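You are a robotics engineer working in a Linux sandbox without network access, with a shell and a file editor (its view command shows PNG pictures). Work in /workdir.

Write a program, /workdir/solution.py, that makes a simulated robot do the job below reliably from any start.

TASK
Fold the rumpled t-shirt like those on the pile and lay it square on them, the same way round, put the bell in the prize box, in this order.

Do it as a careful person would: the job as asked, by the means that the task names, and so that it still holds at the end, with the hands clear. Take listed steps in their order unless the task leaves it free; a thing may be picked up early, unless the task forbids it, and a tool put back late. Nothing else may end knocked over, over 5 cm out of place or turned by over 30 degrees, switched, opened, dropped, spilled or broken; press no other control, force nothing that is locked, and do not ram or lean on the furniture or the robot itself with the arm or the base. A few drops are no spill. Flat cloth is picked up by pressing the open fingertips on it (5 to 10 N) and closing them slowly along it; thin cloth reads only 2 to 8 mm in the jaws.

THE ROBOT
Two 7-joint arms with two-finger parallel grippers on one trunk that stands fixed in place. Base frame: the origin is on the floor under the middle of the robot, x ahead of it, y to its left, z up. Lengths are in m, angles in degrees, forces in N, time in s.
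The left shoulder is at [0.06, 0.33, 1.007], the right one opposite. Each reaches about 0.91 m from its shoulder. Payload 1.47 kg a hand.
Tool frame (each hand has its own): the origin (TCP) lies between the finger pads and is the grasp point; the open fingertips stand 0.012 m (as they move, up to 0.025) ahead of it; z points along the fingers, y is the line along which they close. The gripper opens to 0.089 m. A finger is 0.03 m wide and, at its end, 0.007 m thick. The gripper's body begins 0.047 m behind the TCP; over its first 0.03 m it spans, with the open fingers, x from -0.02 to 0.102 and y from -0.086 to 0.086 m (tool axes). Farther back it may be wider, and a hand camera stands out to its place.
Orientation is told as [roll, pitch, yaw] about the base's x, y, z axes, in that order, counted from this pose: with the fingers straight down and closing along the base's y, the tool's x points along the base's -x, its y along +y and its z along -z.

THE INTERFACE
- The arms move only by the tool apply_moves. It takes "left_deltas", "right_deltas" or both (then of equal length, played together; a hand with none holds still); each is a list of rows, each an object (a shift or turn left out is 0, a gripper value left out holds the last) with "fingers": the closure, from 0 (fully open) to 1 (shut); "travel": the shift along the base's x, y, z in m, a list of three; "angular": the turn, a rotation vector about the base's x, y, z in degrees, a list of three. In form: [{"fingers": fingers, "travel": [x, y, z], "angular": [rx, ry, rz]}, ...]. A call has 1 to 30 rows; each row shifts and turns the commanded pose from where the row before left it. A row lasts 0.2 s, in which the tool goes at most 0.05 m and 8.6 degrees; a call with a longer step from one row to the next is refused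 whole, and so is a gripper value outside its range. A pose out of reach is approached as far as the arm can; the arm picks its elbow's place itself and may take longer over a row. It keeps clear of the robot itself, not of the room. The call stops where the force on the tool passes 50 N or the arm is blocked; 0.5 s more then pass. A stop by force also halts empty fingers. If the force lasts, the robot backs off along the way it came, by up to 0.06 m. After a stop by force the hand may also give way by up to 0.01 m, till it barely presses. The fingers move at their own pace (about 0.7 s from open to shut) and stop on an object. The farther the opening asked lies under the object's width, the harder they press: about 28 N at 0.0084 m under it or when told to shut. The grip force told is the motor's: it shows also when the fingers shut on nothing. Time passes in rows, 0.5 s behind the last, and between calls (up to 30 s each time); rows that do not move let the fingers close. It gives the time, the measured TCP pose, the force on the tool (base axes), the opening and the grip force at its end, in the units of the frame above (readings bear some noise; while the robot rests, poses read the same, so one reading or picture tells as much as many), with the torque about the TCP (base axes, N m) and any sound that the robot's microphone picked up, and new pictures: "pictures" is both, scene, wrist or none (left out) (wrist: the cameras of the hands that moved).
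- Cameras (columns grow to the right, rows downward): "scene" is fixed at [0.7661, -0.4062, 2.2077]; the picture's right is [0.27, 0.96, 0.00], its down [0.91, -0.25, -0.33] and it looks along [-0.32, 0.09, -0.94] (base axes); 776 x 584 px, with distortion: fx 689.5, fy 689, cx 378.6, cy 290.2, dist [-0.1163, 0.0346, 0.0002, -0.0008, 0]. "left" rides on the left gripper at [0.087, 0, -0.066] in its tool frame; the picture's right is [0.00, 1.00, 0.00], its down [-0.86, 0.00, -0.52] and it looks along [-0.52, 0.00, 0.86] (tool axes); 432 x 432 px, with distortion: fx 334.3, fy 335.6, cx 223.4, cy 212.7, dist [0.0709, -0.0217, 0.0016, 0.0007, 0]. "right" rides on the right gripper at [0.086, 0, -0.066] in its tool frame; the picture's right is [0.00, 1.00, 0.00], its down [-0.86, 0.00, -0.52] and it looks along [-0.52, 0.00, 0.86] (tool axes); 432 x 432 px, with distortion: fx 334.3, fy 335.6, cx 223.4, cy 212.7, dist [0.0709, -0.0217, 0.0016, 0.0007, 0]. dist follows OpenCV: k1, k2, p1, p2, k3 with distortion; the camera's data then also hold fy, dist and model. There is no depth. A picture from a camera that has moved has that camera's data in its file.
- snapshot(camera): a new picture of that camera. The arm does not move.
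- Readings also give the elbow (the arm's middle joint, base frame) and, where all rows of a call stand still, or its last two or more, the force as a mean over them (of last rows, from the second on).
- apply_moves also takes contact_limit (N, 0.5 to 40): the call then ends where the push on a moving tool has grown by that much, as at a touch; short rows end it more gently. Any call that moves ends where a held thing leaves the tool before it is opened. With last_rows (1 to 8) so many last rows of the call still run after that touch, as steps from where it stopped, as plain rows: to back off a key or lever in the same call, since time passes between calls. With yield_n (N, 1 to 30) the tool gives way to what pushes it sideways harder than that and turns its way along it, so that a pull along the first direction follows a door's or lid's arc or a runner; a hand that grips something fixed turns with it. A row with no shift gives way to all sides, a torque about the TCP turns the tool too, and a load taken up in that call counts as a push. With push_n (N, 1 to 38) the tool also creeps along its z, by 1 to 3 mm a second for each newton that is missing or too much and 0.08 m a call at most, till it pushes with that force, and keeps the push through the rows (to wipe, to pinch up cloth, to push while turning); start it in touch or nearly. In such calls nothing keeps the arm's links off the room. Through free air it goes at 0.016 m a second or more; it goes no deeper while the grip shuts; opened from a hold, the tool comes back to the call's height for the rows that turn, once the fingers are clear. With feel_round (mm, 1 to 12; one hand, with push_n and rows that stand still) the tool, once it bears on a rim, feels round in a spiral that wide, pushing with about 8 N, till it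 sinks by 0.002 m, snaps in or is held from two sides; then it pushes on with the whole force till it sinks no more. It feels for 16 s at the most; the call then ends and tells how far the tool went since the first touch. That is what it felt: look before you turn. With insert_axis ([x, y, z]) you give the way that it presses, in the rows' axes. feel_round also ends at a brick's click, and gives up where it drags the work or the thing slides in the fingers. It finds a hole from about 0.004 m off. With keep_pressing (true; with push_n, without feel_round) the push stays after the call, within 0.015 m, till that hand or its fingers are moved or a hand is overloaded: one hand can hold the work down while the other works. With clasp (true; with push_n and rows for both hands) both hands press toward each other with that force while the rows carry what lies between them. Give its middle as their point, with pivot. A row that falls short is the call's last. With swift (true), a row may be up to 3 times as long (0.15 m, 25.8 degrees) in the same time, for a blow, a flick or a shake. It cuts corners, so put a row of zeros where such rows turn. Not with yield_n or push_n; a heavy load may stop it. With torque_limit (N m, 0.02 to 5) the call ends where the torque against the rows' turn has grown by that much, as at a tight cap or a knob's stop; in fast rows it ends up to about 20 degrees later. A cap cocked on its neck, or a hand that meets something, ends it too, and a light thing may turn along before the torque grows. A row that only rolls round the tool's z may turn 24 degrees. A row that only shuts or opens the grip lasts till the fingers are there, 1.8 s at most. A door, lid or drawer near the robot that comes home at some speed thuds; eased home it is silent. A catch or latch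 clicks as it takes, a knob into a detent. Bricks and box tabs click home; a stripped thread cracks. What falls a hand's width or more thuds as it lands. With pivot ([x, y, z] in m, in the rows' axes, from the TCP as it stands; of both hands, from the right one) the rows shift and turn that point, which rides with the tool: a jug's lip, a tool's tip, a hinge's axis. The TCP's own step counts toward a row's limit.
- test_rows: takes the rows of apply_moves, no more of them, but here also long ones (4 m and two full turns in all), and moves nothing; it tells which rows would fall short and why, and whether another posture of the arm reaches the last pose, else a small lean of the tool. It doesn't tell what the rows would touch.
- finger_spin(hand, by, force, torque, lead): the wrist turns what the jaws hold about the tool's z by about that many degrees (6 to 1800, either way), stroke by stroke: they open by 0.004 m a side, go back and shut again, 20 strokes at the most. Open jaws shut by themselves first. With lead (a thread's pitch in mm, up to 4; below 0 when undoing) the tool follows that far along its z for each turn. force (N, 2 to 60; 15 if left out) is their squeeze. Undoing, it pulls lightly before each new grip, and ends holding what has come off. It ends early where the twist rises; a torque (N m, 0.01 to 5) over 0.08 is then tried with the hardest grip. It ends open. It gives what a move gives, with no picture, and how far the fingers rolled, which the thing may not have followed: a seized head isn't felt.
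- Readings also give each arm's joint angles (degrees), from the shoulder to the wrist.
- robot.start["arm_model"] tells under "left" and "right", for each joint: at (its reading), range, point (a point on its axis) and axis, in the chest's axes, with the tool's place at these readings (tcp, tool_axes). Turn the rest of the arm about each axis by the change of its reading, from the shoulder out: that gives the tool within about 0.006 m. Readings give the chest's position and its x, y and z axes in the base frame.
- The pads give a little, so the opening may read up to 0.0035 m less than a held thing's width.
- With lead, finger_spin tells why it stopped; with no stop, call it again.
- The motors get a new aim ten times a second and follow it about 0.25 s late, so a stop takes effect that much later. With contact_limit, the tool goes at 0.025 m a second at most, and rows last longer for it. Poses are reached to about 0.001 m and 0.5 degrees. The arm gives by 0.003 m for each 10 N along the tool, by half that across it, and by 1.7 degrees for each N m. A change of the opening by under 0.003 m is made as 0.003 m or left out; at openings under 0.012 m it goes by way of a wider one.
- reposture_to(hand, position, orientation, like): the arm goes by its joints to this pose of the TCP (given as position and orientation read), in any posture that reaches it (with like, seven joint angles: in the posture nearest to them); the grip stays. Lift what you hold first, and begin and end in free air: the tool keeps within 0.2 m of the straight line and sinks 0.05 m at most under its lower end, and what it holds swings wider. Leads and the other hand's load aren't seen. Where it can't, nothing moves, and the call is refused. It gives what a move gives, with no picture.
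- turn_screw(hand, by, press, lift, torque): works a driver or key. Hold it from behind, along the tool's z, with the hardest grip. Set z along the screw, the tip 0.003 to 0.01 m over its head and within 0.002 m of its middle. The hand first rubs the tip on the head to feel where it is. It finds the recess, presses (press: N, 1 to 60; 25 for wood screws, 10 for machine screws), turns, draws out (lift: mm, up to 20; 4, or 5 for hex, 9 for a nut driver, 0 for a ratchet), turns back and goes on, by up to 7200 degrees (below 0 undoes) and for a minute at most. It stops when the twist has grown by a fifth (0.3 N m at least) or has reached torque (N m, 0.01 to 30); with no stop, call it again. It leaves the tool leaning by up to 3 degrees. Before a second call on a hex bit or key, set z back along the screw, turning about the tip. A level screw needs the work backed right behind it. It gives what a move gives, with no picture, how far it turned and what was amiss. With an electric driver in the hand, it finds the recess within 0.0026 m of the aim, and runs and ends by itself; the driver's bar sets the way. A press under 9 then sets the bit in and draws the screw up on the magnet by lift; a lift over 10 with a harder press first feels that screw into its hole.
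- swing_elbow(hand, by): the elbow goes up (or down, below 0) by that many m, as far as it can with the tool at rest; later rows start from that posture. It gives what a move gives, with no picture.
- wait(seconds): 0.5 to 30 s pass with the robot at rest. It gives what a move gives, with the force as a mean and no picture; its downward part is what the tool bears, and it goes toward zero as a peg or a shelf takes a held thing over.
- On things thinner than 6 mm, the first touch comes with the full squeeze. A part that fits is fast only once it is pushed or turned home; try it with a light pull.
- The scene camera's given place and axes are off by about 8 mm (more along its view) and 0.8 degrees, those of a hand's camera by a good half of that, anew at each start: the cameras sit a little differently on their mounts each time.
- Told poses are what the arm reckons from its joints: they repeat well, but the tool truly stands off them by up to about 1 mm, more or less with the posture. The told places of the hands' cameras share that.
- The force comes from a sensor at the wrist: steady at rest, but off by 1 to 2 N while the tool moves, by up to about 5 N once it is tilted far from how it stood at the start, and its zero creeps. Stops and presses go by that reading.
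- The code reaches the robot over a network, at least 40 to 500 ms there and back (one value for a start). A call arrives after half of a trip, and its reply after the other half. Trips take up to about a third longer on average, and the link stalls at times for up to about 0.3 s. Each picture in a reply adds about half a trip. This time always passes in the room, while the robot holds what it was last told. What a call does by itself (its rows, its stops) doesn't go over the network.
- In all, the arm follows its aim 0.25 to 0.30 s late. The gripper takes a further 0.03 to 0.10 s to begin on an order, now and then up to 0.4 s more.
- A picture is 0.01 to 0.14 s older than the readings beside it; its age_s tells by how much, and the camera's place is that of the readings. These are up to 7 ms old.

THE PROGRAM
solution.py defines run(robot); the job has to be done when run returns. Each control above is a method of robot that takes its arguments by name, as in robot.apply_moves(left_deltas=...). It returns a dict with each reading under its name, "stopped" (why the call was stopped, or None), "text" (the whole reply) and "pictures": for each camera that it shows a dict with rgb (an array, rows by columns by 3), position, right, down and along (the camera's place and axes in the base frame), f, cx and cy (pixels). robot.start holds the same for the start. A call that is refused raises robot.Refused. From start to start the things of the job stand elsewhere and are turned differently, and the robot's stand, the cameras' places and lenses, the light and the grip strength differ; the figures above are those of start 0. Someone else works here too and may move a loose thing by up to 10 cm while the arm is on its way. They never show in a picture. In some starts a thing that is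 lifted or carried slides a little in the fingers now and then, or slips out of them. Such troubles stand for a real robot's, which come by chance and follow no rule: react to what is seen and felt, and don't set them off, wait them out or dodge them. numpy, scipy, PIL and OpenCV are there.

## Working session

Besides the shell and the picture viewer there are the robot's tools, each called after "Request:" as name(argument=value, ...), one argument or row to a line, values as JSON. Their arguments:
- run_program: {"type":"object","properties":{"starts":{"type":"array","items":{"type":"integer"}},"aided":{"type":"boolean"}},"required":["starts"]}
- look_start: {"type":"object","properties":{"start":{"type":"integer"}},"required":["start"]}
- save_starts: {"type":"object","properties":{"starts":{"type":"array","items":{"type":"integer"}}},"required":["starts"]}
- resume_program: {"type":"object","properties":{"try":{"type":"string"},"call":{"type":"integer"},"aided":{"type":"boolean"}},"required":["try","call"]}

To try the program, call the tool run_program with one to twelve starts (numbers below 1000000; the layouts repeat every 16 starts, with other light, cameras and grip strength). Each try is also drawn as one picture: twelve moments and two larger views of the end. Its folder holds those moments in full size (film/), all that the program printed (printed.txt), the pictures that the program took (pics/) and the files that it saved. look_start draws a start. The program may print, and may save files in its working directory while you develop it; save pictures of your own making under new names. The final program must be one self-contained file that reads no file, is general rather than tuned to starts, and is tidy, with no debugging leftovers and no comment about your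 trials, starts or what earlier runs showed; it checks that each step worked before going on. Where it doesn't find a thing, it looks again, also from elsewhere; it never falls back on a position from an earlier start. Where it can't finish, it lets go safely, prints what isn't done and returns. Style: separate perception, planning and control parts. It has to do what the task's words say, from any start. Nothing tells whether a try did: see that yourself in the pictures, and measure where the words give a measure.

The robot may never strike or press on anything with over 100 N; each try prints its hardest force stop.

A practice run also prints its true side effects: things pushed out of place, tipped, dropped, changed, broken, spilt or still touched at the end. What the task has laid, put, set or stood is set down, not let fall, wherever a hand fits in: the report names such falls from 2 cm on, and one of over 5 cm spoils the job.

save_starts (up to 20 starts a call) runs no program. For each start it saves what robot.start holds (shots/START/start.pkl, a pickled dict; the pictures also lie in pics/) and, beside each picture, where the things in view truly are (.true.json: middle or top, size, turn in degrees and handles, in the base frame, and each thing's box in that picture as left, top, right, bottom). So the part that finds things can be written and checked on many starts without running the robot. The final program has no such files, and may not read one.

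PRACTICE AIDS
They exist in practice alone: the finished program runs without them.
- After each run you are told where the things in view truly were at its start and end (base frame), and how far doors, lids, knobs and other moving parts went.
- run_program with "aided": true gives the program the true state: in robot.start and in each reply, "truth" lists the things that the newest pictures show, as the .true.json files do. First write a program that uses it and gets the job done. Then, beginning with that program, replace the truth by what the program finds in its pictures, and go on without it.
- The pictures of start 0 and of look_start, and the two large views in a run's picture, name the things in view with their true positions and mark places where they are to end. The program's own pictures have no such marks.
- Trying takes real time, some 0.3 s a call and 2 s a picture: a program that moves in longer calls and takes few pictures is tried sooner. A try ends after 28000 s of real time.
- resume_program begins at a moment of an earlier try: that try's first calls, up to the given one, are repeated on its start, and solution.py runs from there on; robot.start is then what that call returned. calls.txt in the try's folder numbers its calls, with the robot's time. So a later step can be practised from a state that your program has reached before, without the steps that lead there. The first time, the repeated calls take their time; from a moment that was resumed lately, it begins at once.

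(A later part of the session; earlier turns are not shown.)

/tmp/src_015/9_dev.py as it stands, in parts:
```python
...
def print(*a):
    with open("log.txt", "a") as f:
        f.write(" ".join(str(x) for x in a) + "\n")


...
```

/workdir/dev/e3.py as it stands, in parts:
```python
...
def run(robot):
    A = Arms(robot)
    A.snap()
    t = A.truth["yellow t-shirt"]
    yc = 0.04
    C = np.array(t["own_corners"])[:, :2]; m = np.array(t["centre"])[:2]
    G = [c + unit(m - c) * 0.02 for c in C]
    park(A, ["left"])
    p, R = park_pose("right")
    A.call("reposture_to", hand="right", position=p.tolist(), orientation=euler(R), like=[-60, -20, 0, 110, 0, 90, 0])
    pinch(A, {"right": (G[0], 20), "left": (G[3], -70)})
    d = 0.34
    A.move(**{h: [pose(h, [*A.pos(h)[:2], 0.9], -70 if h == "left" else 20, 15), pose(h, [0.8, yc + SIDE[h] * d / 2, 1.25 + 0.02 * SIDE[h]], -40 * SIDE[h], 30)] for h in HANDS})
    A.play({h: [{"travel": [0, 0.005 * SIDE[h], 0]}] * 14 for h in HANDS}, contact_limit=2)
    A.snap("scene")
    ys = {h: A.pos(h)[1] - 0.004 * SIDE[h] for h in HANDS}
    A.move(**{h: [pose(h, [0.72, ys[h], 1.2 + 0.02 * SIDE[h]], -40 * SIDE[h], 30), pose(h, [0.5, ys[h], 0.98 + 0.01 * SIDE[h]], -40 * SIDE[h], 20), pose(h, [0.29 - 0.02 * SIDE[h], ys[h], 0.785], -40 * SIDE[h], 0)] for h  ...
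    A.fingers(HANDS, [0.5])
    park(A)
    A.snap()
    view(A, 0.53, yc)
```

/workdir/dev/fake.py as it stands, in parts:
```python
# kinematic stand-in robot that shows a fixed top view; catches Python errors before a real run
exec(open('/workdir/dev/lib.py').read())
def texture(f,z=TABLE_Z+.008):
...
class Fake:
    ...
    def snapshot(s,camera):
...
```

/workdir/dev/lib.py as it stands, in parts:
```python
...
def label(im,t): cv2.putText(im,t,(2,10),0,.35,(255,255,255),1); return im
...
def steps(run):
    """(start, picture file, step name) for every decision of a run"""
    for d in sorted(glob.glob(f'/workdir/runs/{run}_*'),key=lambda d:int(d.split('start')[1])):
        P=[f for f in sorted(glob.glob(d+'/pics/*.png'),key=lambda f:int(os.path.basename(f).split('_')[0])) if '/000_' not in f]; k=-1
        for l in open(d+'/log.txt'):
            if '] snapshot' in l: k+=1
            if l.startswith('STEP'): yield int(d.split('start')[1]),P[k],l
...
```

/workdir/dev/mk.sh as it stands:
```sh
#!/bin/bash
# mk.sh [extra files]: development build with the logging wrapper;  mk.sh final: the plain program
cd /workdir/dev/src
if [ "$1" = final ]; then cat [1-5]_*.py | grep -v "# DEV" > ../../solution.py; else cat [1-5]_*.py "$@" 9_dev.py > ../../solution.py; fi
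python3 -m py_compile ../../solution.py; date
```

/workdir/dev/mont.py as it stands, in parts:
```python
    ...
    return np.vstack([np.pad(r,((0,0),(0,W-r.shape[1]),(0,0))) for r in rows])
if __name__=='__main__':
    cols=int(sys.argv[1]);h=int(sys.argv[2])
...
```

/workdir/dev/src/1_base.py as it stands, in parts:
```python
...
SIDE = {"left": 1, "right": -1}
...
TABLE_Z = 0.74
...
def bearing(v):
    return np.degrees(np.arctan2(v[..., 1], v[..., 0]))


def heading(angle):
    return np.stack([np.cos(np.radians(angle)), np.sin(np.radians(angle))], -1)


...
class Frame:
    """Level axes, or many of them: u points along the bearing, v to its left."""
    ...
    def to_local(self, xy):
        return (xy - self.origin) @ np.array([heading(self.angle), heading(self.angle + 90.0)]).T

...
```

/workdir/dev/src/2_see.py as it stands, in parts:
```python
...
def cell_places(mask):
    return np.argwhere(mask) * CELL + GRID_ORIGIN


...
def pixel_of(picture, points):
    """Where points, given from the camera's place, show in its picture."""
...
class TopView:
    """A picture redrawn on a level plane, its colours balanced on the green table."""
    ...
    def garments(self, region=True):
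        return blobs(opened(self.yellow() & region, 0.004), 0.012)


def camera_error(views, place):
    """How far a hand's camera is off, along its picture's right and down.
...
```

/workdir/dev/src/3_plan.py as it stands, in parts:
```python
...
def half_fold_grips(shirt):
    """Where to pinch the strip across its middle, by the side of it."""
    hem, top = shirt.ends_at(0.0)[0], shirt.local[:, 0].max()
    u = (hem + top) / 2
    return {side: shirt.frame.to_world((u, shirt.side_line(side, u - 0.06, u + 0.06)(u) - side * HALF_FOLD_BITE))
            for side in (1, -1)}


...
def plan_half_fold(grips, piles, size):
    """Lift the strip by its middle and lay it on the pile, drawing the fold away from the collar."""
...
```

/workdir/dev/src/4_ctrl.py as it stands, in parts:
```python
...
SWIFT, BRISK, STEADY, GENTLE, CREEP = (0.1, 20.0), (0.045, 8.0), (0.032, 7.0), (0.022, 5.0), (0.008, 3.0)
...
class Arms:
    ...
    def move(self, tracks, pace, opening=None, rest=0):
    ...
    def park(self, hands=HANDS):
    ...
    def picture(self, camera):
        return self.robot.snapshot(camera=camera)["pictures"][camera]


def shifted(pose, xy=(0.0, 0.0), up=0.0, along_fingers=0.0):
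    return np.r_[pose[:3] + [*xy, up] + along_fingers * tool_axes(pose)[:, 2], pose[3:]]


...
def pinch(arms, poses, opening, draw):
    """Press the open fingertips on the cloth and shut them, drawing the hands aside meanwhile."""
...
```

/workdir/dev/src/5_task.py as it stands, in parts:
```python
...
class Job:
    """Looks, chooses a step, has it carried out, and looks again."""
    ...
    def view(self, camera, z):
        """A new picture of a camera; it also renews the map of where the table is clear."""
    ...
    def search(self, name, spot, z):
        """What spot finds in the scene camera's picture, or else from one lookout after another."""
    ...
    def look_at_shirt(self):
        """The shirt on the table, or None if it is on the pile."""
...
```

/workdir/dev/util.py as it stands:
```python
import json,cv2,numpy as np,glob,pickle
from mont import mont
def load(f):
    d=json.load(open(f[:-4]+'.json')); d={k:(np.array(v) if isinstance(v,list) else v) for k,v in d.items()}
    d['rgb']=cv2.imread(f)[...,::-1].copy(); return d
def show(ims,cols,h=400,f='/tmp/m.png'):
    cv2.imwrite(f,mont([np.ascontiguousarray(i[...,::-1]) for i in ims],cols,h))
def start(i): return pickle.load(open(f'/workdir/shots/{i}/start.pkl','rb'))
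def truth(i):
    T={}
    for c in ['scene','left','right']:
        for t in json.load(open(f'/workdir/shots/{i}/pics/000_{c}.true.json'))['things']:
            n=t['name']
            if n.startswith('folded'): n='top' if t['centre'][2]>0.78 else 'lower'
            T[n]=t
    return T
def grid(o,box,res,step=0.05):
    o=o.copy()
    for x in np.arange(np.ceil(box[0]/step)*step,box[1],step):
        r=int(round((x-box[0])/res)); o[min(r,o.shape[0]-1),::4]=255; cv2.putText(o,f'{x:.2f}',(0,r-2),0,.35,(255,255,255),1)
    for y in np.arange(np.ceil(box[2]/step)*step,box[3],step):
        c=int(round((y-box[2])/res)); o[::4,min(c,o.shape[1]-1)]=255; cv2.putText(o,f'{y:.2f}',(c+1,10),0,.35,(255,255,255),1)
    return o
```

```bash
cd /workdir/dev; cat > pk.py <<'E'
# pk.py RUN: strip and packet as the truth has them
exec(open('/workdir/dev/lib.py').read())
TOP={}
for i in range(16):
    for j in (i,i+16):
        try: TOP[i]=truth(j)['top']; break
        except Exception: pass
def desc(t,F=None):
    c=np.array(t['corners'])[:,:2]; o=np.array(t['own_corners'])[:,:2]; n=np.array(t['neck'])[:2]
    F=F or Frame(c.mean(0),bearing(n-c.mean(0)))
    f=lambda p:' '.join(f'{a*1000:.0f},{b*1000:.0f}' for a,b in F.to_local(p))
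    l=F.to_local(c); c=c[np.lexsort((l[:,1],l[:,0]>0))]
    return f"cor {f(c)} | hem {f(o[:2])} | slv {f(o[2:])} | neck {f(n[None])} top {t['top_z']}"
if __name__=='__main__':
  for d in sorted(glob.glob(f'/workdir/runs/{sys.argv[1]}_*'),key=lambda d:int(d.split('start')[1])):
    n=int(d.split('start')[1]); t=None; P=None
    for l in open(d+'/log.txt'):
        if 'TRUTH' in l: t=eval(l[l.index('{'):])
        if l.startswith('   pile'): a=re.search(r'\[ *(\S+) *, *(\S+) *\]\), angle=(\S+?)\)',l); P=Frame(np.array([float(a[1]),float(a[2])]),float(a[3]))
        if l.startswith('STEP stack'): print(n,'strip ',desc(t))
        if l.startswith('VERDICT'): print(n,'packet',desc(t,P))
E
python3 pk.py 016; grep -n "hold stack" -B3 -A1 ../runs/016_start2/log.txt | cut -c1-400; sed -n 125,132p ../runs/016_start2/calls.txt | cut -c1-150
```

```text
1 strip  cor -228,-101 -233,97 235,-88 227,92 | hem -236,25 -226,-48 | slv 143,-55 139,-11 | neck 235,0 top 0.768
2 strip  cor -227,-91 -232,97 225,-100 234,94 | hem -227,26 -213,-26 | slv 151,-23 130,3 | neck 240,0 top 0.771
2 packet cor -113,-89 -109,89 93,-120 118,107 | hem 128,83 111,-66 | slv 61,21 64,17 | neck 113,-2 top 0.834
3 strip  cor -234,-82 -229,109 225,-99 237,73 | hem -232,39 -225,-31 | slv 135,-14 130,54 | neck 235,0 top 0.773
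3 packet cor -108,-83 -106,90 97,-117 117,91 | hem 109,24 118,-79 | slv 41,-8 20,5 | neck 114,15 top 0.842
4 strip  cor -221,-97 -240,85 238,-89 223,100 | hem -237,30 -225,-18 | slv 156,-25 126,-38 | neck 239,-0 top 0.771
4 strip  cor -221,-97 -240,85 238,-89 223,100 | hem -237,30 -225,-18 | slv 156,-25 126,-38 | neck 239,-0 top 0.771
4 strip  cor -221,-97 -240,85 238,-89 223,100 | hem -237,30 -225,-18 | slv 156,-25 126,-38 | neck 239,-0 top 0.771
5 strip  cor -231,-97 -229,93 231,-91 228,94 | hem -223,60 -228,-21 | slv 128,25 133,70 | neck 240,0 top 0.772
10 strip  cor -227,-97 -227,98 223,-90 230,89 | hem -226,21 -233,-44 | slv 121,-61 133,-28 | neck 235,-0 top 0.772
10 packet cor -116,-80 -112,92 99,-93 109,100 | hem 116,92 99,-52 | slv 25,10 73,46 | neck 108,7 top 0.841
12 strip  cor -224,-92 -235,95 225,-101 234,98 | hem -225,24 -229,-40 | slv 138,-13 140,-43 | neck 237,0 top 0.768
12 packet cor -110,-90 -107,89 111,-94 125,99 | hem 128,46 117,-86 | slv 65,4 70,-4 | neck 113,5 top 0.833
13 strip  cor -231,-105 -234,86 240,-79 226,99 | hem -232,8 -229,-34 | slv 128,-63 121,-29 | neck 241,0 top 0.773
13 packet cor -110,-85 -110,82 90,-125 90,120 | hem 121,61 110,-90 | slv 52,0 53,8 | neck 110,-8 top 0.839
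143-      TRUTH {'corners': [[0.314, 0.056, 0.752], [0.757, -0.032, 0.742], [0.8, 0.158, 0.753], [0.342, 0.242, 0.746]], 'top_z': 0.771, 'own_corners': [[0.334, 0.171, 0.741], [0.339, 0.118, 0.742], [0.698, 0.057, 0.753], [0.682, 0.086, 0.741]], 'lies_open': 0.51, 'neck': [0.79, 0.064, 0.749]}
144-   pile Pile(frame=Frame(origin=array([ 0.605, -0.284]), angle=0.0), size=array([0.238, 0.216]), board=Frame(origin=array([ 0.61 , -0.282]), angle=0.0), board_size=array([0.25999994, 0.24799997]))
145-  [110] carry_out>park>travel>move t=323 rt=4 | r [0.231,-0.692,1.078] [-65,0,0] w=88.9 F=[0.0,-0.5,0.2] q=[-46,-15,-16,110,-4,85,4] 
146:   hold stack 0.97 {'left': [[0.58, 0.16, 0.74, -101.08, 30.0, 0.0], [0.78, -0.22, 1.06, -90.0, 36.44, 62.44], [0.5, -0.22, 0.82, -90.0, 30.0, 40.0]], 'right': [[0.55, 0.05, 0.74, -101.08, -12.0, 0.0], [0.78, -0.34, 1.06, -90.0, -12.0, 40.0], [0.5, -0.34, 0.82, -90.0, -12.0, 40.0]]}
147-  [111] lift_and_lay>pinch>travel>move t=327 rt=5 | l [0.579,0.187,0.91] [-101,30,0] w=49.7 F=[-1.2,-0.2,-0.3] q=[-22,20,28,104,23,64,-107] | r [0.55,0.039,0.909] [-101,-12,0] w=49.9 F=[-0.1,-0.2,-0.1] q=[15,24,23,96,0,53,136] 
125 367.4 s apply_moves
126 374.2 s apply_moves
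127 379.7 s apply_moves
128 382.5 s apply_moves
129 382.8 s snapshot
130 386.1 s apply_moves
131 386.4 s snapshot
132 388.4 s apply_moves
```

```bash
cd /workdir/runs; python3 - <<'E'
import sys; sys.path.insert(0,'/workdir/dev')
exec(open('/workdir/dev/lib.py').read())
ims=[]
for f in ['2/pics/156_right','3/pics/168_right','10/pics/134_right','12/pics/126_right','13/pics/148_right']:
    p=load(f'016_start{f}.png'); v=TopView(p,.81); c=cell_places(v.garments()[0]).mean(0); x,y=pixel_of(p,(np.r_[c,.81]-p['position'])[None])[0].astype(int)
    ims.append(cv2.resize(p['rgb'][max(y-100,0):y+100,x-100:x+100],(380,380),interpolation=cv2.INTER_CUBIC))
show(ims,5,380)
E
```

```text
(no output)
```

View /tmp/m.png

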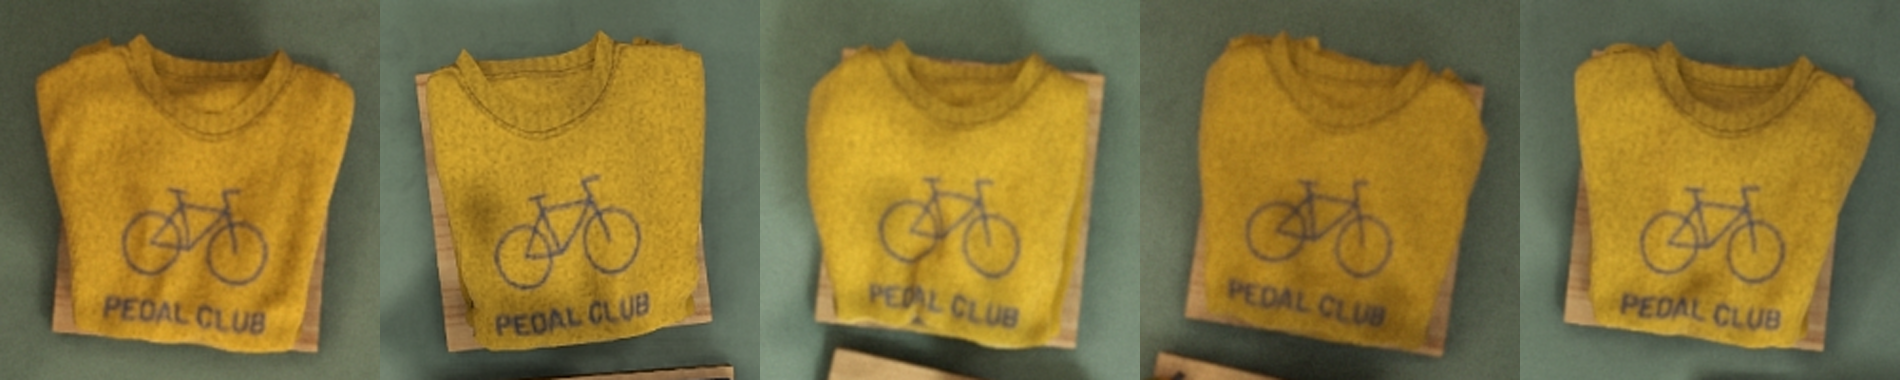

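```bash
cd /workdir/dev; mkdir -p exp; cat > head.py <<'E'
# head.py RUNDIR CALL > exp/h.py : state of the Job at that call, for resume experiments
exec(open('/workdir/dev/lib.py').read())
d='/workdir/runs/'+sys.argv[1]; call=int(sys.argv[2]); pile=None; place=None
for l in open(d+'/log.txt'):
    m=re.match(r'  \[(\d+)\]',l)
    if m and int(m[1])>call: break
    if l.startswith('   pile'): pile=l[8:].strip().replace('array','np.array'); first=globals().get('first') or pile
    if 'TRUTH' in l: place=np.mean(eval(l[l.index('{'):])['corners'],0)[:2]; heap=globals().get('heap',place)
W=[f for f in sorted(glob.glob(d+'/pics/*t.png')) if '/000_' not in f]
E={}
for fs,p in ((W[:2],eval(first).frame.origin),(W[3:5],heap)):
    E[fs[0].split('_')[-1][:-4]]=camera_error([TopView(load(f),TABLE_Z+.008) for f in fs],p).round(4).tolist()
print(f'''
def resumed(robot):
    job = Job(robot); job.pile = {pile}
    job.camera_errors = {{h: np.array(e) for h, e in {E}.items()}}; job.shirt_place = np.array({place.round(3).tolist()})
    job.view("scene", TABLE_Z + 0.02)
    return job
''')
E
python3 head.py 016_start2 110 > exp/h2.py; cat exp/h2.py | cut -c1-200; cat > exp/a.py <<'E'

def run(robot):
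    job = resumed(robot); arms = job.arms
    shirt = job.look_at_shirt(); arms.park()
    piles = Frame(job.pile.frame.origin[None], np.array([job.pile.frame.angle]))
    hold = plan_half_fold(half_fold_grips(shirt), piles, job.pile.size)[0]
    part = lambda s: {h: t[s] for h, t in hold.tracks.items()}
    pinch(arms, part(0), 0.05, (0, 0))
    arms.move(part(slice(1, 2)), STEADY)
    for c in ("scene", "left", "right"): arms.picture(c)
    arms.move(part(slice(2, -2)), STEADY, rest=2)
    for c in ("scene", "left", "right"): arms.picture(c)
    for k in (0.25, 0.5):
        arms.move({h: [t[-3] + k * (t[-2] - t[-3])] for h, t in hold.tracks.items()}, GENTLE)
        for c in ("scene", "right"): arms.picture(c)
    arms.move(part(slice(-2, None)), GENTLE)
    for c in ("scene", "right"): arms.picture(c)
E
./mk.sh ../exp/h2.py ../exp/a.py
```

```text
def resumed(robot):
    job = Job(robot); job.pile = Pile(frame=Frame(origin=np.array([ 0.605, -0.284]), angle=0.0), size=np.array([0.238, 0.216]), board=Frame(origin=np.array([ 0.61 , -0.282]), angle=0.0), board_size=np
    job.camera_errors = {h: np.array(e) for h, e in {'right': [-0.0038, 0.0017], 'left': [0.0024, 0.0032]}.items()}; job.shirt_place = np.array([0.553, 0.106])
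    job.view("scene", TABLE_Z + 0.02)
    return job

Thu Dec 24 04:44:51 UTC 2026
```

Request:
resume_program(
  try="016_start2",
  call=110,
  aided=true,
)

```text
start 2: the program ran to its end; ended at 361 s after 24 calls; force stops 0; side effects: club board was pushed out of place; club tee is still touched; picture: runs/017_start2/film.png
truly, at the start (base frame, m): yellow t-shirt middle [0.654, 0.046, 0.775], its own corners (two of the hem, then the upper outer ends) [[0.594, 0.019, 0.741], [0.644, 0.068, 0.741], [0.762, 0.04, 0.741], [0.68, 0.008, 0.741]], the middle of its top edge [0.671, 0.024, 0.816], 17% lying open; bell middle [0.298, -0.479, 0.759], turned 146.0 degrees; club box top [0.368, -0.7, 0.761], turned -87.0 degrees; prize board middle [0.365, -0.637, 0.748], turned -87.0 degrees; prize box middle [0.368, -0.7, 0.774], turned -87.0 degrees; red reflector middle [0.38, -0.744, 0.772], turned -1.0 degrees; folded yellow t-shirt middle [0.602, -0.659, 0.788], turned -88.0 degrees; folded yellow t-shirt middle [0.61, -0.654, 0.767], turned -91.0 degrees; t-shirt board middle [0.607, -0.656, 0.748], turned -89.0 degrees
truly, at the end (base frame, m): yellow t-shirt middle [0.605, -0.278, 0.811], its own corners (two of the hem, then the upper outer ends) [[0.732, -0.194, 0.801], [0.723, -0.341, 0.81], [0.654, -0.263, 0.816], [0.666, -0.269, 0.809]], the middle of its top edge [0.719, -0.28, 0.803], 28% lying open; bell middle [0.298, -0.479, 0.759], turned 146.0 degrees; club box top [0.368, -0.7, 0.761], turned -87.0 degrees; folded yellow t-shirt middle [0.603, -0.286, 0.788], turned -89.0 degrees; folded yellow t-shirt middle [0.612, -0.281, 0.767], turned -91.0 degrees; t-shirt board middle [0.608, -0.283, 0.748], turned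 -90.0 degrees; prize board middle [0.365, -0.637, 0.748], turned -87.0 degrees; prize box middle [0.368, -0.7, 0.774], turned -87.0 degrees; red reflector middle [0.38, -0.744, 0.772], turned -1.0 degrees
truly, parts that move: light switch rocker turns from -7 (shut) to 7 (open) degrees: 7 at the start, 7 to 7 on the way, 7 at the end
```

```bash
cd /workdir/runs/017_start2; grep TRUTH log.txt | uniq | sed -E "s/.*'own_corners': //" ; cd pics; ls *.png | tr '\n' ' '; python3 - <<'E'
exec(open('/workdir/dev/lib.py').read())
F=sorted(glob.glob('*.png'))[-12:]; ims=[]
for f in F:
    p=load(f)
    if 'scene' in f:
        c=np.array([.56,.1,.93]) if f==F[0] else np.array([.66,-.28,.9]); x,y=pixel_of(p,(c-p['position'])[None])[0].astype(int)
        ims.append(cv2.resize(p['rgb'][max(y-110,0):y+110,x-110:x+110],(320,320),interpolation=cv2.INTER_CUBIC))
    else: ims.append(p['rgb'])
show([label(i.copy(),f) for i,f in zip(ims,F)],6,310)
E
```

```text
[[0.334, 0.171, 0.741], [0.339, 0.118, 0.742], [0.698, 0.057, 0.753], [0.682, 0.086, 0.741]], 'lies_open': 0.51, 'neck': [0.79, 0.064, 0.749]}
[[0.558, 0.176, 0.826], [0.549, 0.058, 0.835], [0.564, 0.117, 0.908], [0.539, 0.119, 0.894]], 'lies_open': 0.1, 'neck': [0.6, 0.105, 0.843]}
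[[0.564, 0.175, 0.825], [0.553, 0.058, 0.835], [0.566, 0.117, 0.907], [0.541, 0.119, 0.893]], 'lies_open': 0.1, 'neck': [0.603, 0.105, 0.843]}
[[0.561, 0.176, 0.826], [0.55, 0.059, 0.834], [0.564, 0.117, 0.907], [0.539, 0.119, 0.894]], 'lies_open': 0.1, 'neck': [0.6, 0.105, 0.843]}
[[0.785, -0.21, 0.831], [0.789, -0.333, 0.838], [0.789, -0.267, 0.912], [0.773, -0.266, 0.896]], 'lies_open': 0.1, 'neck': [0.816, -0.274, 0.855]}
[[0.78, -0.21, 0.831], [0.783, -0.333, 0.838], [0.786, -0.267, 0.912], [0.769, -0.266, 0.896]], 'lies_open': 0.1, 'neck': [0.81, -0.274, 0.854]}
[[0.783, -0.21, 0.83], [0.787, -0.334, 0.838], [0.788, -0.267, 0.912], [0.771, -0.266, 0.896]], 'lies_open': 0.1, 'neck': [0.814, -0.274, 0.854]}
[[0.729, -0.211, 0.776], [0.74, -0.337, 0.785], [0.73, -0.266, 0.856], [0.714, -0.266, 0.84]], 'lies_open': 0.1, 'neck': [0.753, -0.275, 0.799]}
[[0.729, -0.211, 0.776], [0.741, -0.337, 0.785], [0.73, -0.266, 0.856], [0.714, -0.266, 0.84]], 'lies_open': 0.1, 'neck': [0.755, -0.274, 0.799]}
[[0.743, -0.194, 0.753], [0.747, -0.335, 0.759], [0.709, -0.265, 0.81], [0.709, -0.268, 0.806]], 'lies_open': 0.14, 'neck': [0.747, -0.281, 0.756]}
[[0.743, -0.194, 0.753], [0.747, -0.335, 0.759], [0.709, -0.265, 0.81], [0.709, -0.268, 0.806]], 'lies_open': 0.14, 'neck': [0.748, -0.281, 0.756]}
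[[0.732, -0.194, 0.801], [0.723, -0.341, 0.81], [0.654, -0.263, 0.816], [0.666, -0.269, 0.809]], 'lies_open': 0.28, 'neck': [0.719, -0.28, 0.803]}
144_scene.png 146_left.png 153_scene.png 154_left.png 155_right.png 157_scene.png 158_left.png 159_right.png 161_scene.png 162_right.png 164_scene.png 165_right.png 167_scene.png 168_right.png 
```

View /tmp/m.png

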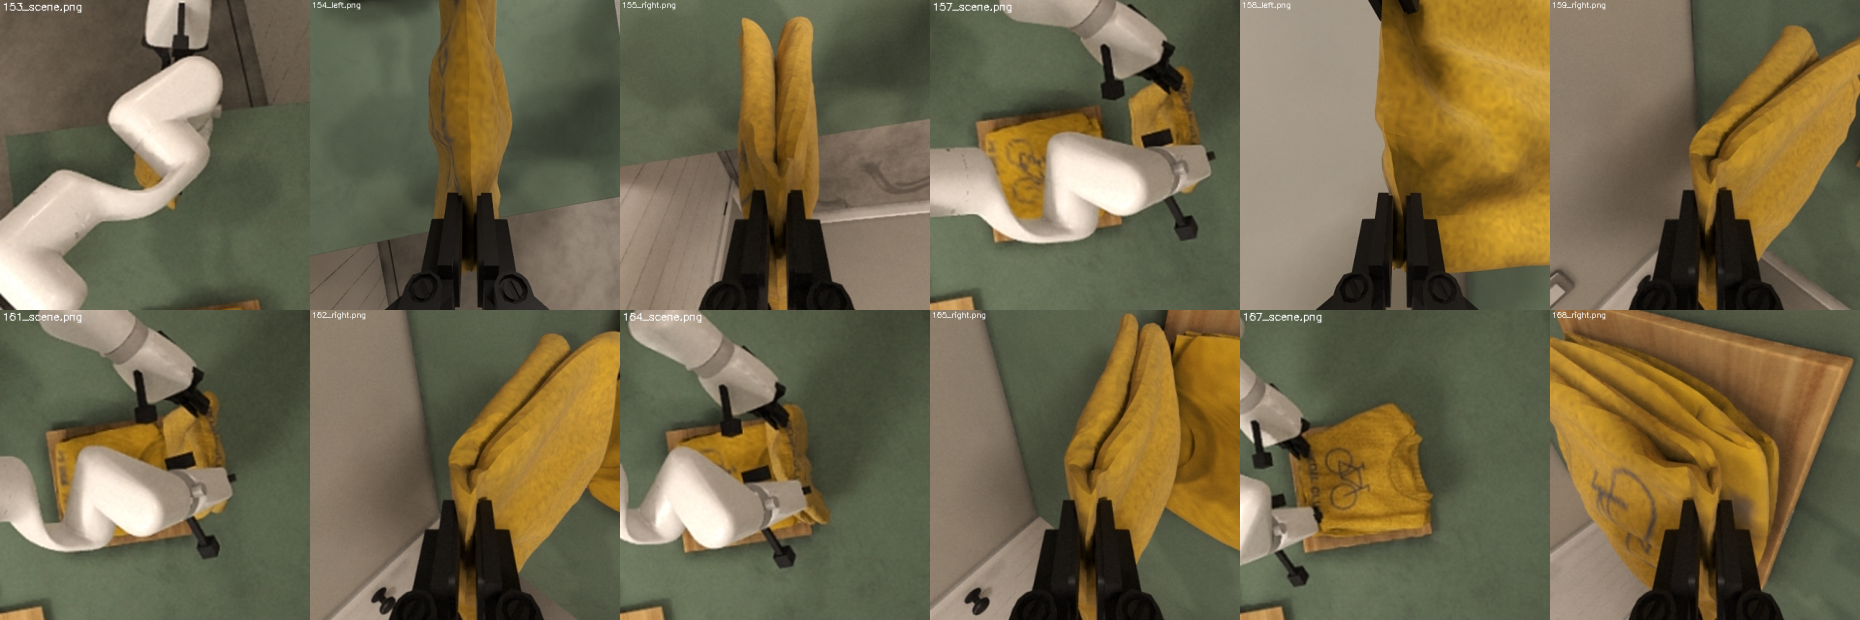

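```bash
cd /workdir/dev; cat > exp/common.py <<'E'

def note(arms, tag, F=None, cam="scene"):
    t = [t for t in arms.robot.snapshot(camera=cam)["truth"] if t["name"] == "yellow t-shirt"]
    if not t: return print("NOTE", tag, "unseen")
    t = t[0]; c = np.array(t["corners"])[:, :2]; o = np.array(t["own_corners"])[:, :2]; n = np.array(t["neck"])[:2]
    f = lambda p: " ".join(f"{a*1000:.0f},{b*1000:.0f}" for a, b in F.to_local(p))
    l = F.to_local(c); c = c[np.lexsort((l[:, 1], l[:, 0] > l[:, 0].mean()))]
    print("NOTE", tag, f"W {np.ptp(l[:,1])*1000:.0f} cor {f(c)} | hem {f(o[:2])} | slv {f(o[2:])} | neck {f(n[None])} top {t['top_z']}")
E
cat > exp/a.py <<'E'

def run(robot):
    job = resumed(robot); arms = job.arms
    shirt = job.look_at_shirt(); arms.park()
    piles = Frame(job.pile.frame.origin[None], np.array([job.pile.frame.angle]))
    hold = plan_half_fold(half_fold_grips(shirt), piles, job.pile.size)[0]
    part = lambda s: {h: t[s] for h, t in hold.tracks.items()}
    F = Frame(np.mean([t[0, :2] for t in hold.tracks.values()], 0), shirt.frame.angle)
    pinch(arms, part(0), 0.05, (0, 0))
    def go(apart, lean):
        arms.move({h: [shifted(t[1], SIDE[h] * apart / 2 * heading(F.angle + 90)) + [0, 0, 0, 0, SIDE[h] * lean, 0]] for h, t in hold.tracks.items()}, STEADY, rest=1)
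        note(arms, f"{apart} {lean}", F)
    for a, l in [(0.02, 25), (0.02, 12), (0.035, 12), (0.02, 0), (0, 0), (0, 25), (-0.02, 25), (0, 0)]: go(a, l)
E
./mk.sh ../exp/h2.py ../exp/common.py ../exp/a.py
```

```text
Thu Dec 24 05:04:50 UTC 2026
```

Request:
resume_program(
  try="016_start2",
  call=110,
  aided=true,
)

```text
start 2: the program ran to its end; ended at 358 s after 23 calls; force stops 0; side effects: club board was pushed out of place; club tee is still touched; picture: runs/018_start2/film.png
truly, at the start (base frame, m): yellow t-shirt middle [0.654, 0.046, 0.775], its own corners (two of the hem, then the upper outer ends) [[0.594, 0.019, 0.741], [0.644, 0.068, 0.741], [0.762, 0.04, 0.741], [0.68, 0.008, 0.741]], the middle of its top edge [0.671, 0.024, 0.816], 17% lying open; bell middle [0.298, -0.479, 0.759], turned 146.0 degrees; club box top [0.368, -0.7, 0.761], turned -87.0 degrees; prize board middle [0.365, -0.637, 0.748], turned -87.0 degrees; prize box middle [0.368, -0.7, 0.774], turned -87.0 degrees; red reflector middle [0.38, -0.744, 0.772], turned -1.0 degrees; folded yellow t-shirt middle [0.602, -0.659, 0.788], turned -88.0 degrees; folded yellow t-shirt middle [0.61, -0.654, 0.767], turned -91.0 degrees; t-shirt board middle [0.607, -0.656, 0.748], turned -89.0 degrees
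truly, at the end (base frame, m): yellow t-shirt middle [0.567, 0.111, 0.959], its own corners (two of the hem, then the upper outer ends) [[0.574, 0.181, 0.829], [0.545, 0.048, 0.839], [0.582, 0.125, 0.905], [0.56, 0.143, 0.891]], the middle of its top edge [0.587, 0.106, 0.846], 10% lying open; bell middle [0.298, -0.479, 0.759], turned 146.0 degrees; club box top [0.368, -0.7, 0.761], turned -87.0 degrees; folded yellow t-shirt middle [0.603, -0.286, 0.788], turned -89.0 degrees
```

```bash
cd /workdir/runs; grep -h "NOTE\|>>\|go>" $(ls -d 0* | tail -1)/log.txt | sed -E 's/q=\[[^]]*\]//g' | cut -c1-210
```

```text
  [8] go>move t=343 rt=34 | l [0.575,0.175,1.06] [-101,55,-1] w=7.3 F=[-1.2,-2.9,-0.6]  | r [0.548,0.039,1.059] [-101,-37,0] w=7.3 F=[0.8,1.8,-0.5]  
NOTE 0.02 25 W 188 cor -66,-53 -17,93 30,-95 47,84 | hem -13,34 -7,-29 | slv 3,-4 -27,-6 | neck 54,-5 top 1.081
  [10] go>move t=345 rt=16 | l [0.578,0.176,1.064] [-101,42,0] w=7.3 F=[-1.4,-1.9,-0.4]  | r [0.551,0.039,1.063] [-101,-24,0] w=7.3 F=[0.3,1.2,-0.4]  
NOTE 0.02 12 W 214 cor -17,-95 -37,87 43,-104 38,110 | hem -8,57 -1,-50 | slv 6,13 -22,7 | neck 27,-2 top 1.083
  [12] go>move t=347 rt=14 | l [0.578,0.18,1.063] [-102,42,0] w=7.3 F=[-1.6,-5.2,-0.6]  | r [0.548,0.034,1.064] [-101,-24,0] w=7.3 F=[0.9,4.5,-0.6]  
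NOTE 0.035 12 W 217 cor -15,-102 -35,91 49,-99 34,115 | hem -11,62 -2,-52 | slv 6,15 -22,8 | neck 26,-3 top 1.083
  [14] go>move t=349 rt=14 | l [0.578,0.177,1.064] [-101,30,0] w=7.3 F=[-1.2,-1.7,-0.8]  | r [0.551,0.037,1.063] [-101,-12,0] w=7.3 F=[0.3,1.5,-0.2]  
NOTE 0.02 0 W 231 cor -27,-101 -40,111 46,-101 31,129 | hem -13,88 -7,-68 | slv 12,18 -5,21 | neck 23,5 top 1.08
  [16] go>move t=350 rt=9 | l [0.576,0.166,1.064] [-101,30,0] w=7.3 F=[-0.6,-0.3,-0.7]  | r [0.552,0.049,1.064] [-101,-12,0] w=7.3 F=[-0.2,-0.3,-0.4]  
NOTE 0 0 W 229 cor -37,-92 -40,106 41,-102 27,127 | hem -7,79 -9,-63 | slv 13,16 -8,19 | neck 24,4 top 1.081
  [18] go>move t=353 rt=19 | l [0.574,0.165,1.063] [-101,55,0] w=7.3 F=[-1.2,-0.2,-0.7]  | r [0.553,0.05,1.065] [-101,-37,0] w=7.3 F=[0.4,-0.4,-0.3]  
NOTE 0 25 W 181 cor -2,-95 -42,60 64,-32 30,85 | hem -11,31 -3,-21 | slv 26,-8 -19,9 | neck 60,-10 top 1.088
  [20] go>move t=355 rt=12 | l [0.574,0.155,1.064] [-101,55,0] w=7.3 F=[-1.0,-0.2,-0.7]  | r [0.554,0.059,1.063] [-101,-37,0] w=7.3 F=[0.3,-0.3,-0.3]  
NOTE -0.02 25 W 168 cor -2,-86 -59,19 70,-19 36,81 | hem -11,33 -3,-15 | slv 28,-6 -22,16 | neck 62,-6 top 1.087
  [22] go>move t=357 rt=18 | l [0.575,0.165,1.064] [-101,30,0] w=7.3 F=[-1.0,-0.5,-0.8]  | r [0.553,0.05,1.064] [-101,-12,0] w=7.3 F=[0.2,-0.2,-0.3]  
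NOTE 0 0 W 231 cor -28,-99 -39,106 40,-103 26,127 | hem -7,75 -6,-62 | slv 15,20 -12,35 | neck 23,3 top 1.082
```

```bash
cd /workdir/runs; for s in 3 13; do echo == $s; grep -A8 -m1 "  bell" 016_start$s/log.txt >/dev/null; grep "  bell\|pick_up\|set_down" 016_start$s/log.txt | head -9 | sed -E 's/[a-z_]+>//g; s/ rt=[0-9]+//; s/q=\[[^]]*\] //g' | cut -c1-170; done; echo == 10; grep "slide_board\|  pile" 016_start10/log.txt | tail -12 | sed -E 's/[a-z_]+>//g; s/ rt=[0-9]+//; s/q=\[[^]]*\] //g; s/([0-9]\.[0-9]{3})[0-9]+/\1/g' | cut -c1-220; python3 - <<'E'
exec(open('/workdir/dev/lib.py').read())
ims=[]
for s,ks in ((2,(-3,-2)),(5,(-3,-2)),(3,(-3,-2))):
    F=sorted(glob.glob(f'016_start{s}/pics/*.png'))
    ims+=[label(cv2.resize(load(F[k])['rgb'],(380,340)),F[k]) for k in ks]
for s in (3,13):
    F=[f for f in sorted(glob.glob(f'016_start{s}/pics/*right.png'))[1:] if load(f)['position'][2]<1.1][:3]
    ims+=[label(cv2.resize(load(f)['rgb'],(380,340)),f) for f in F[::2]]
show(ims,5,340)
E
```

```text
== 3
   bell [ 0.24  -0.297  0.744  0.389  0.     0.   ]
   bell [ 0.24  -0.299  0.744  4.812  0.     0.   ]
  [150] move t=428 | r [0.24,-0.299,0.909] [5,0,0] w=88.5 F=[-0.3,-0.6,0.4] 
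  [151] move t=431 | r [0.24,-0.298,0.78] [5,-7,0] w=76.5 F=[0.3,0.1,0.7] 
  [152] feel t=433 | r [0.24,-0.299,0.751] [5,-9,-1] w=76.7 F=[-0.8,1.0,3.0] stopped in row 8 (right hand): the force on the tool changed by as much as was asked; the com
  [153] pick_up t=436 | r [0.243,-0.303,0.758] [4,-8,-3] w=38.7 F=[-2.9,-11.3,23.7] 
  [154] move t=441 | r [0.325,-0.402,0.801] [-89,-1,1] w=38.7 F=[0.4,-0.1,0.0] 
  [155] feel t=443 | r [0.325,-0.402,0.792] [-90,-1,1] w=38.7 F=[0.5,-0.2,1.5] stopped in row 4 (right hand): the force on the tool changed by as much as was asked; the c
== 13
   bell [ 0.335 -0.308  0.744 -5.386  0.     0.   ]
   bell [ 0.335 -0.308  0.744 -5.343  0.     0.   ]
  [133] move t=347 | r [0.334,-0.308,0.91] [-5,0,0] w=88.8 F=[0.2,-0.1,-0.2] 
  [134] move t=349 | r [0.334,-0.308,0.779] [-5,0,0] w=76.1 F=[0.3,-0.2,-0.1] 
  [135] feel t=351 | r [0.336,-0.308,0.75] [-5,0,0] w=76.1 F=[-0.6,-0.2,1.0] stopped in row 8 (right hand): the force on the tool changed by as much as was asked; the com
  [136] pick_up t=354 | r [0.341,-0.303,0.756] [-5,1,1] w=40.1 F=[-2.2,9.6,17.3] 
  [137] move t=358 | r [0.419,-0.445,0.801] [-88,-1,-1] w=40.1 F=[-0.1,-0.1,-0.5] 
  [138] feel t=360 | r [0.421,-0.444,0.792] [-88,-1,-1] w=40.1 F=[0.1,0.4,1.3] stopped in row 4 (right hand): the force on the tool changed by as much as was asked; the c
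   bell [  0.419  -0.43    0.761 -70.527   0.      0.   ]
== 10
  [114] move t=290 | r [0.638,-0.137,0.734] [94,-10,0] w=88.8 F=[-0.5,0.6,-0.6] 
   pile Pile(frame=Frame(origin=array([ 0.648 , -0.286]), angle=3.856), size=array([0.252, 0.241]), board=Frame(origin=array([ 0.649, -0.287]), angle=3.856), board_size=array([0.269 , 0.266]))
  [117] move t=296 | r [0.639,-0.131,0.911] [94,-10,0] w=88.8 F=[-0.6,1.0,-0.5] 
  [118] move t=299 | r [0.639,-0.126,0.763] [94,-10,0] w=88.8 F=[-0.2,0.7,-0.8] 
  [119] feel t=300 | r [0.639,-0.13,0.734] [94,-10,0] w=88.8 F=[0.1,0.3,-0.6] 
  [120] move t=303 | r [0.638,-0.137,0.734] [93,-10,0] w=88.8 F=[-0.3,0.7,-0.8] 
   pile Pile(frame=Frame(origin=array([ 0.648, -0.286]), angle=3.691), size=array([0.252, 0.241]), board=Frame(origin=array([ 0.649, -0.287]), angle=3.691), board_size=array([0.268, 0.266]))
  [123] move t=308 | r [0.641,-0.13,0.911] [94,-10,0] w=88.8 F=[0.2,0.1,0.6] 
  [124] move t=311 | r [0.639,-0.128,0.763] [94,-10,0] w=88.8 F=[-0.5,0.5,-0.4] 
  [125] feel t=312 | r [0.639,-0.128,0.734] [94,-10,0] w=88.8 F=[-0.4,0.7,-0.6] 
  [126] move t=315 | r [0.64,-0.138,0.734] [94,-10,0] w=88.8 F=[-0.3,0.5,-0.8] 
   pile Pile(frame=Frame(origin=array([ 0.648, -0.286 ]), angle=3.945), size=array([0.252, 0.241]), board=Frame(origin=array([ 0.649, -0.287]), angle=3.945), board_size=array([0.268, 0.265]))
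```

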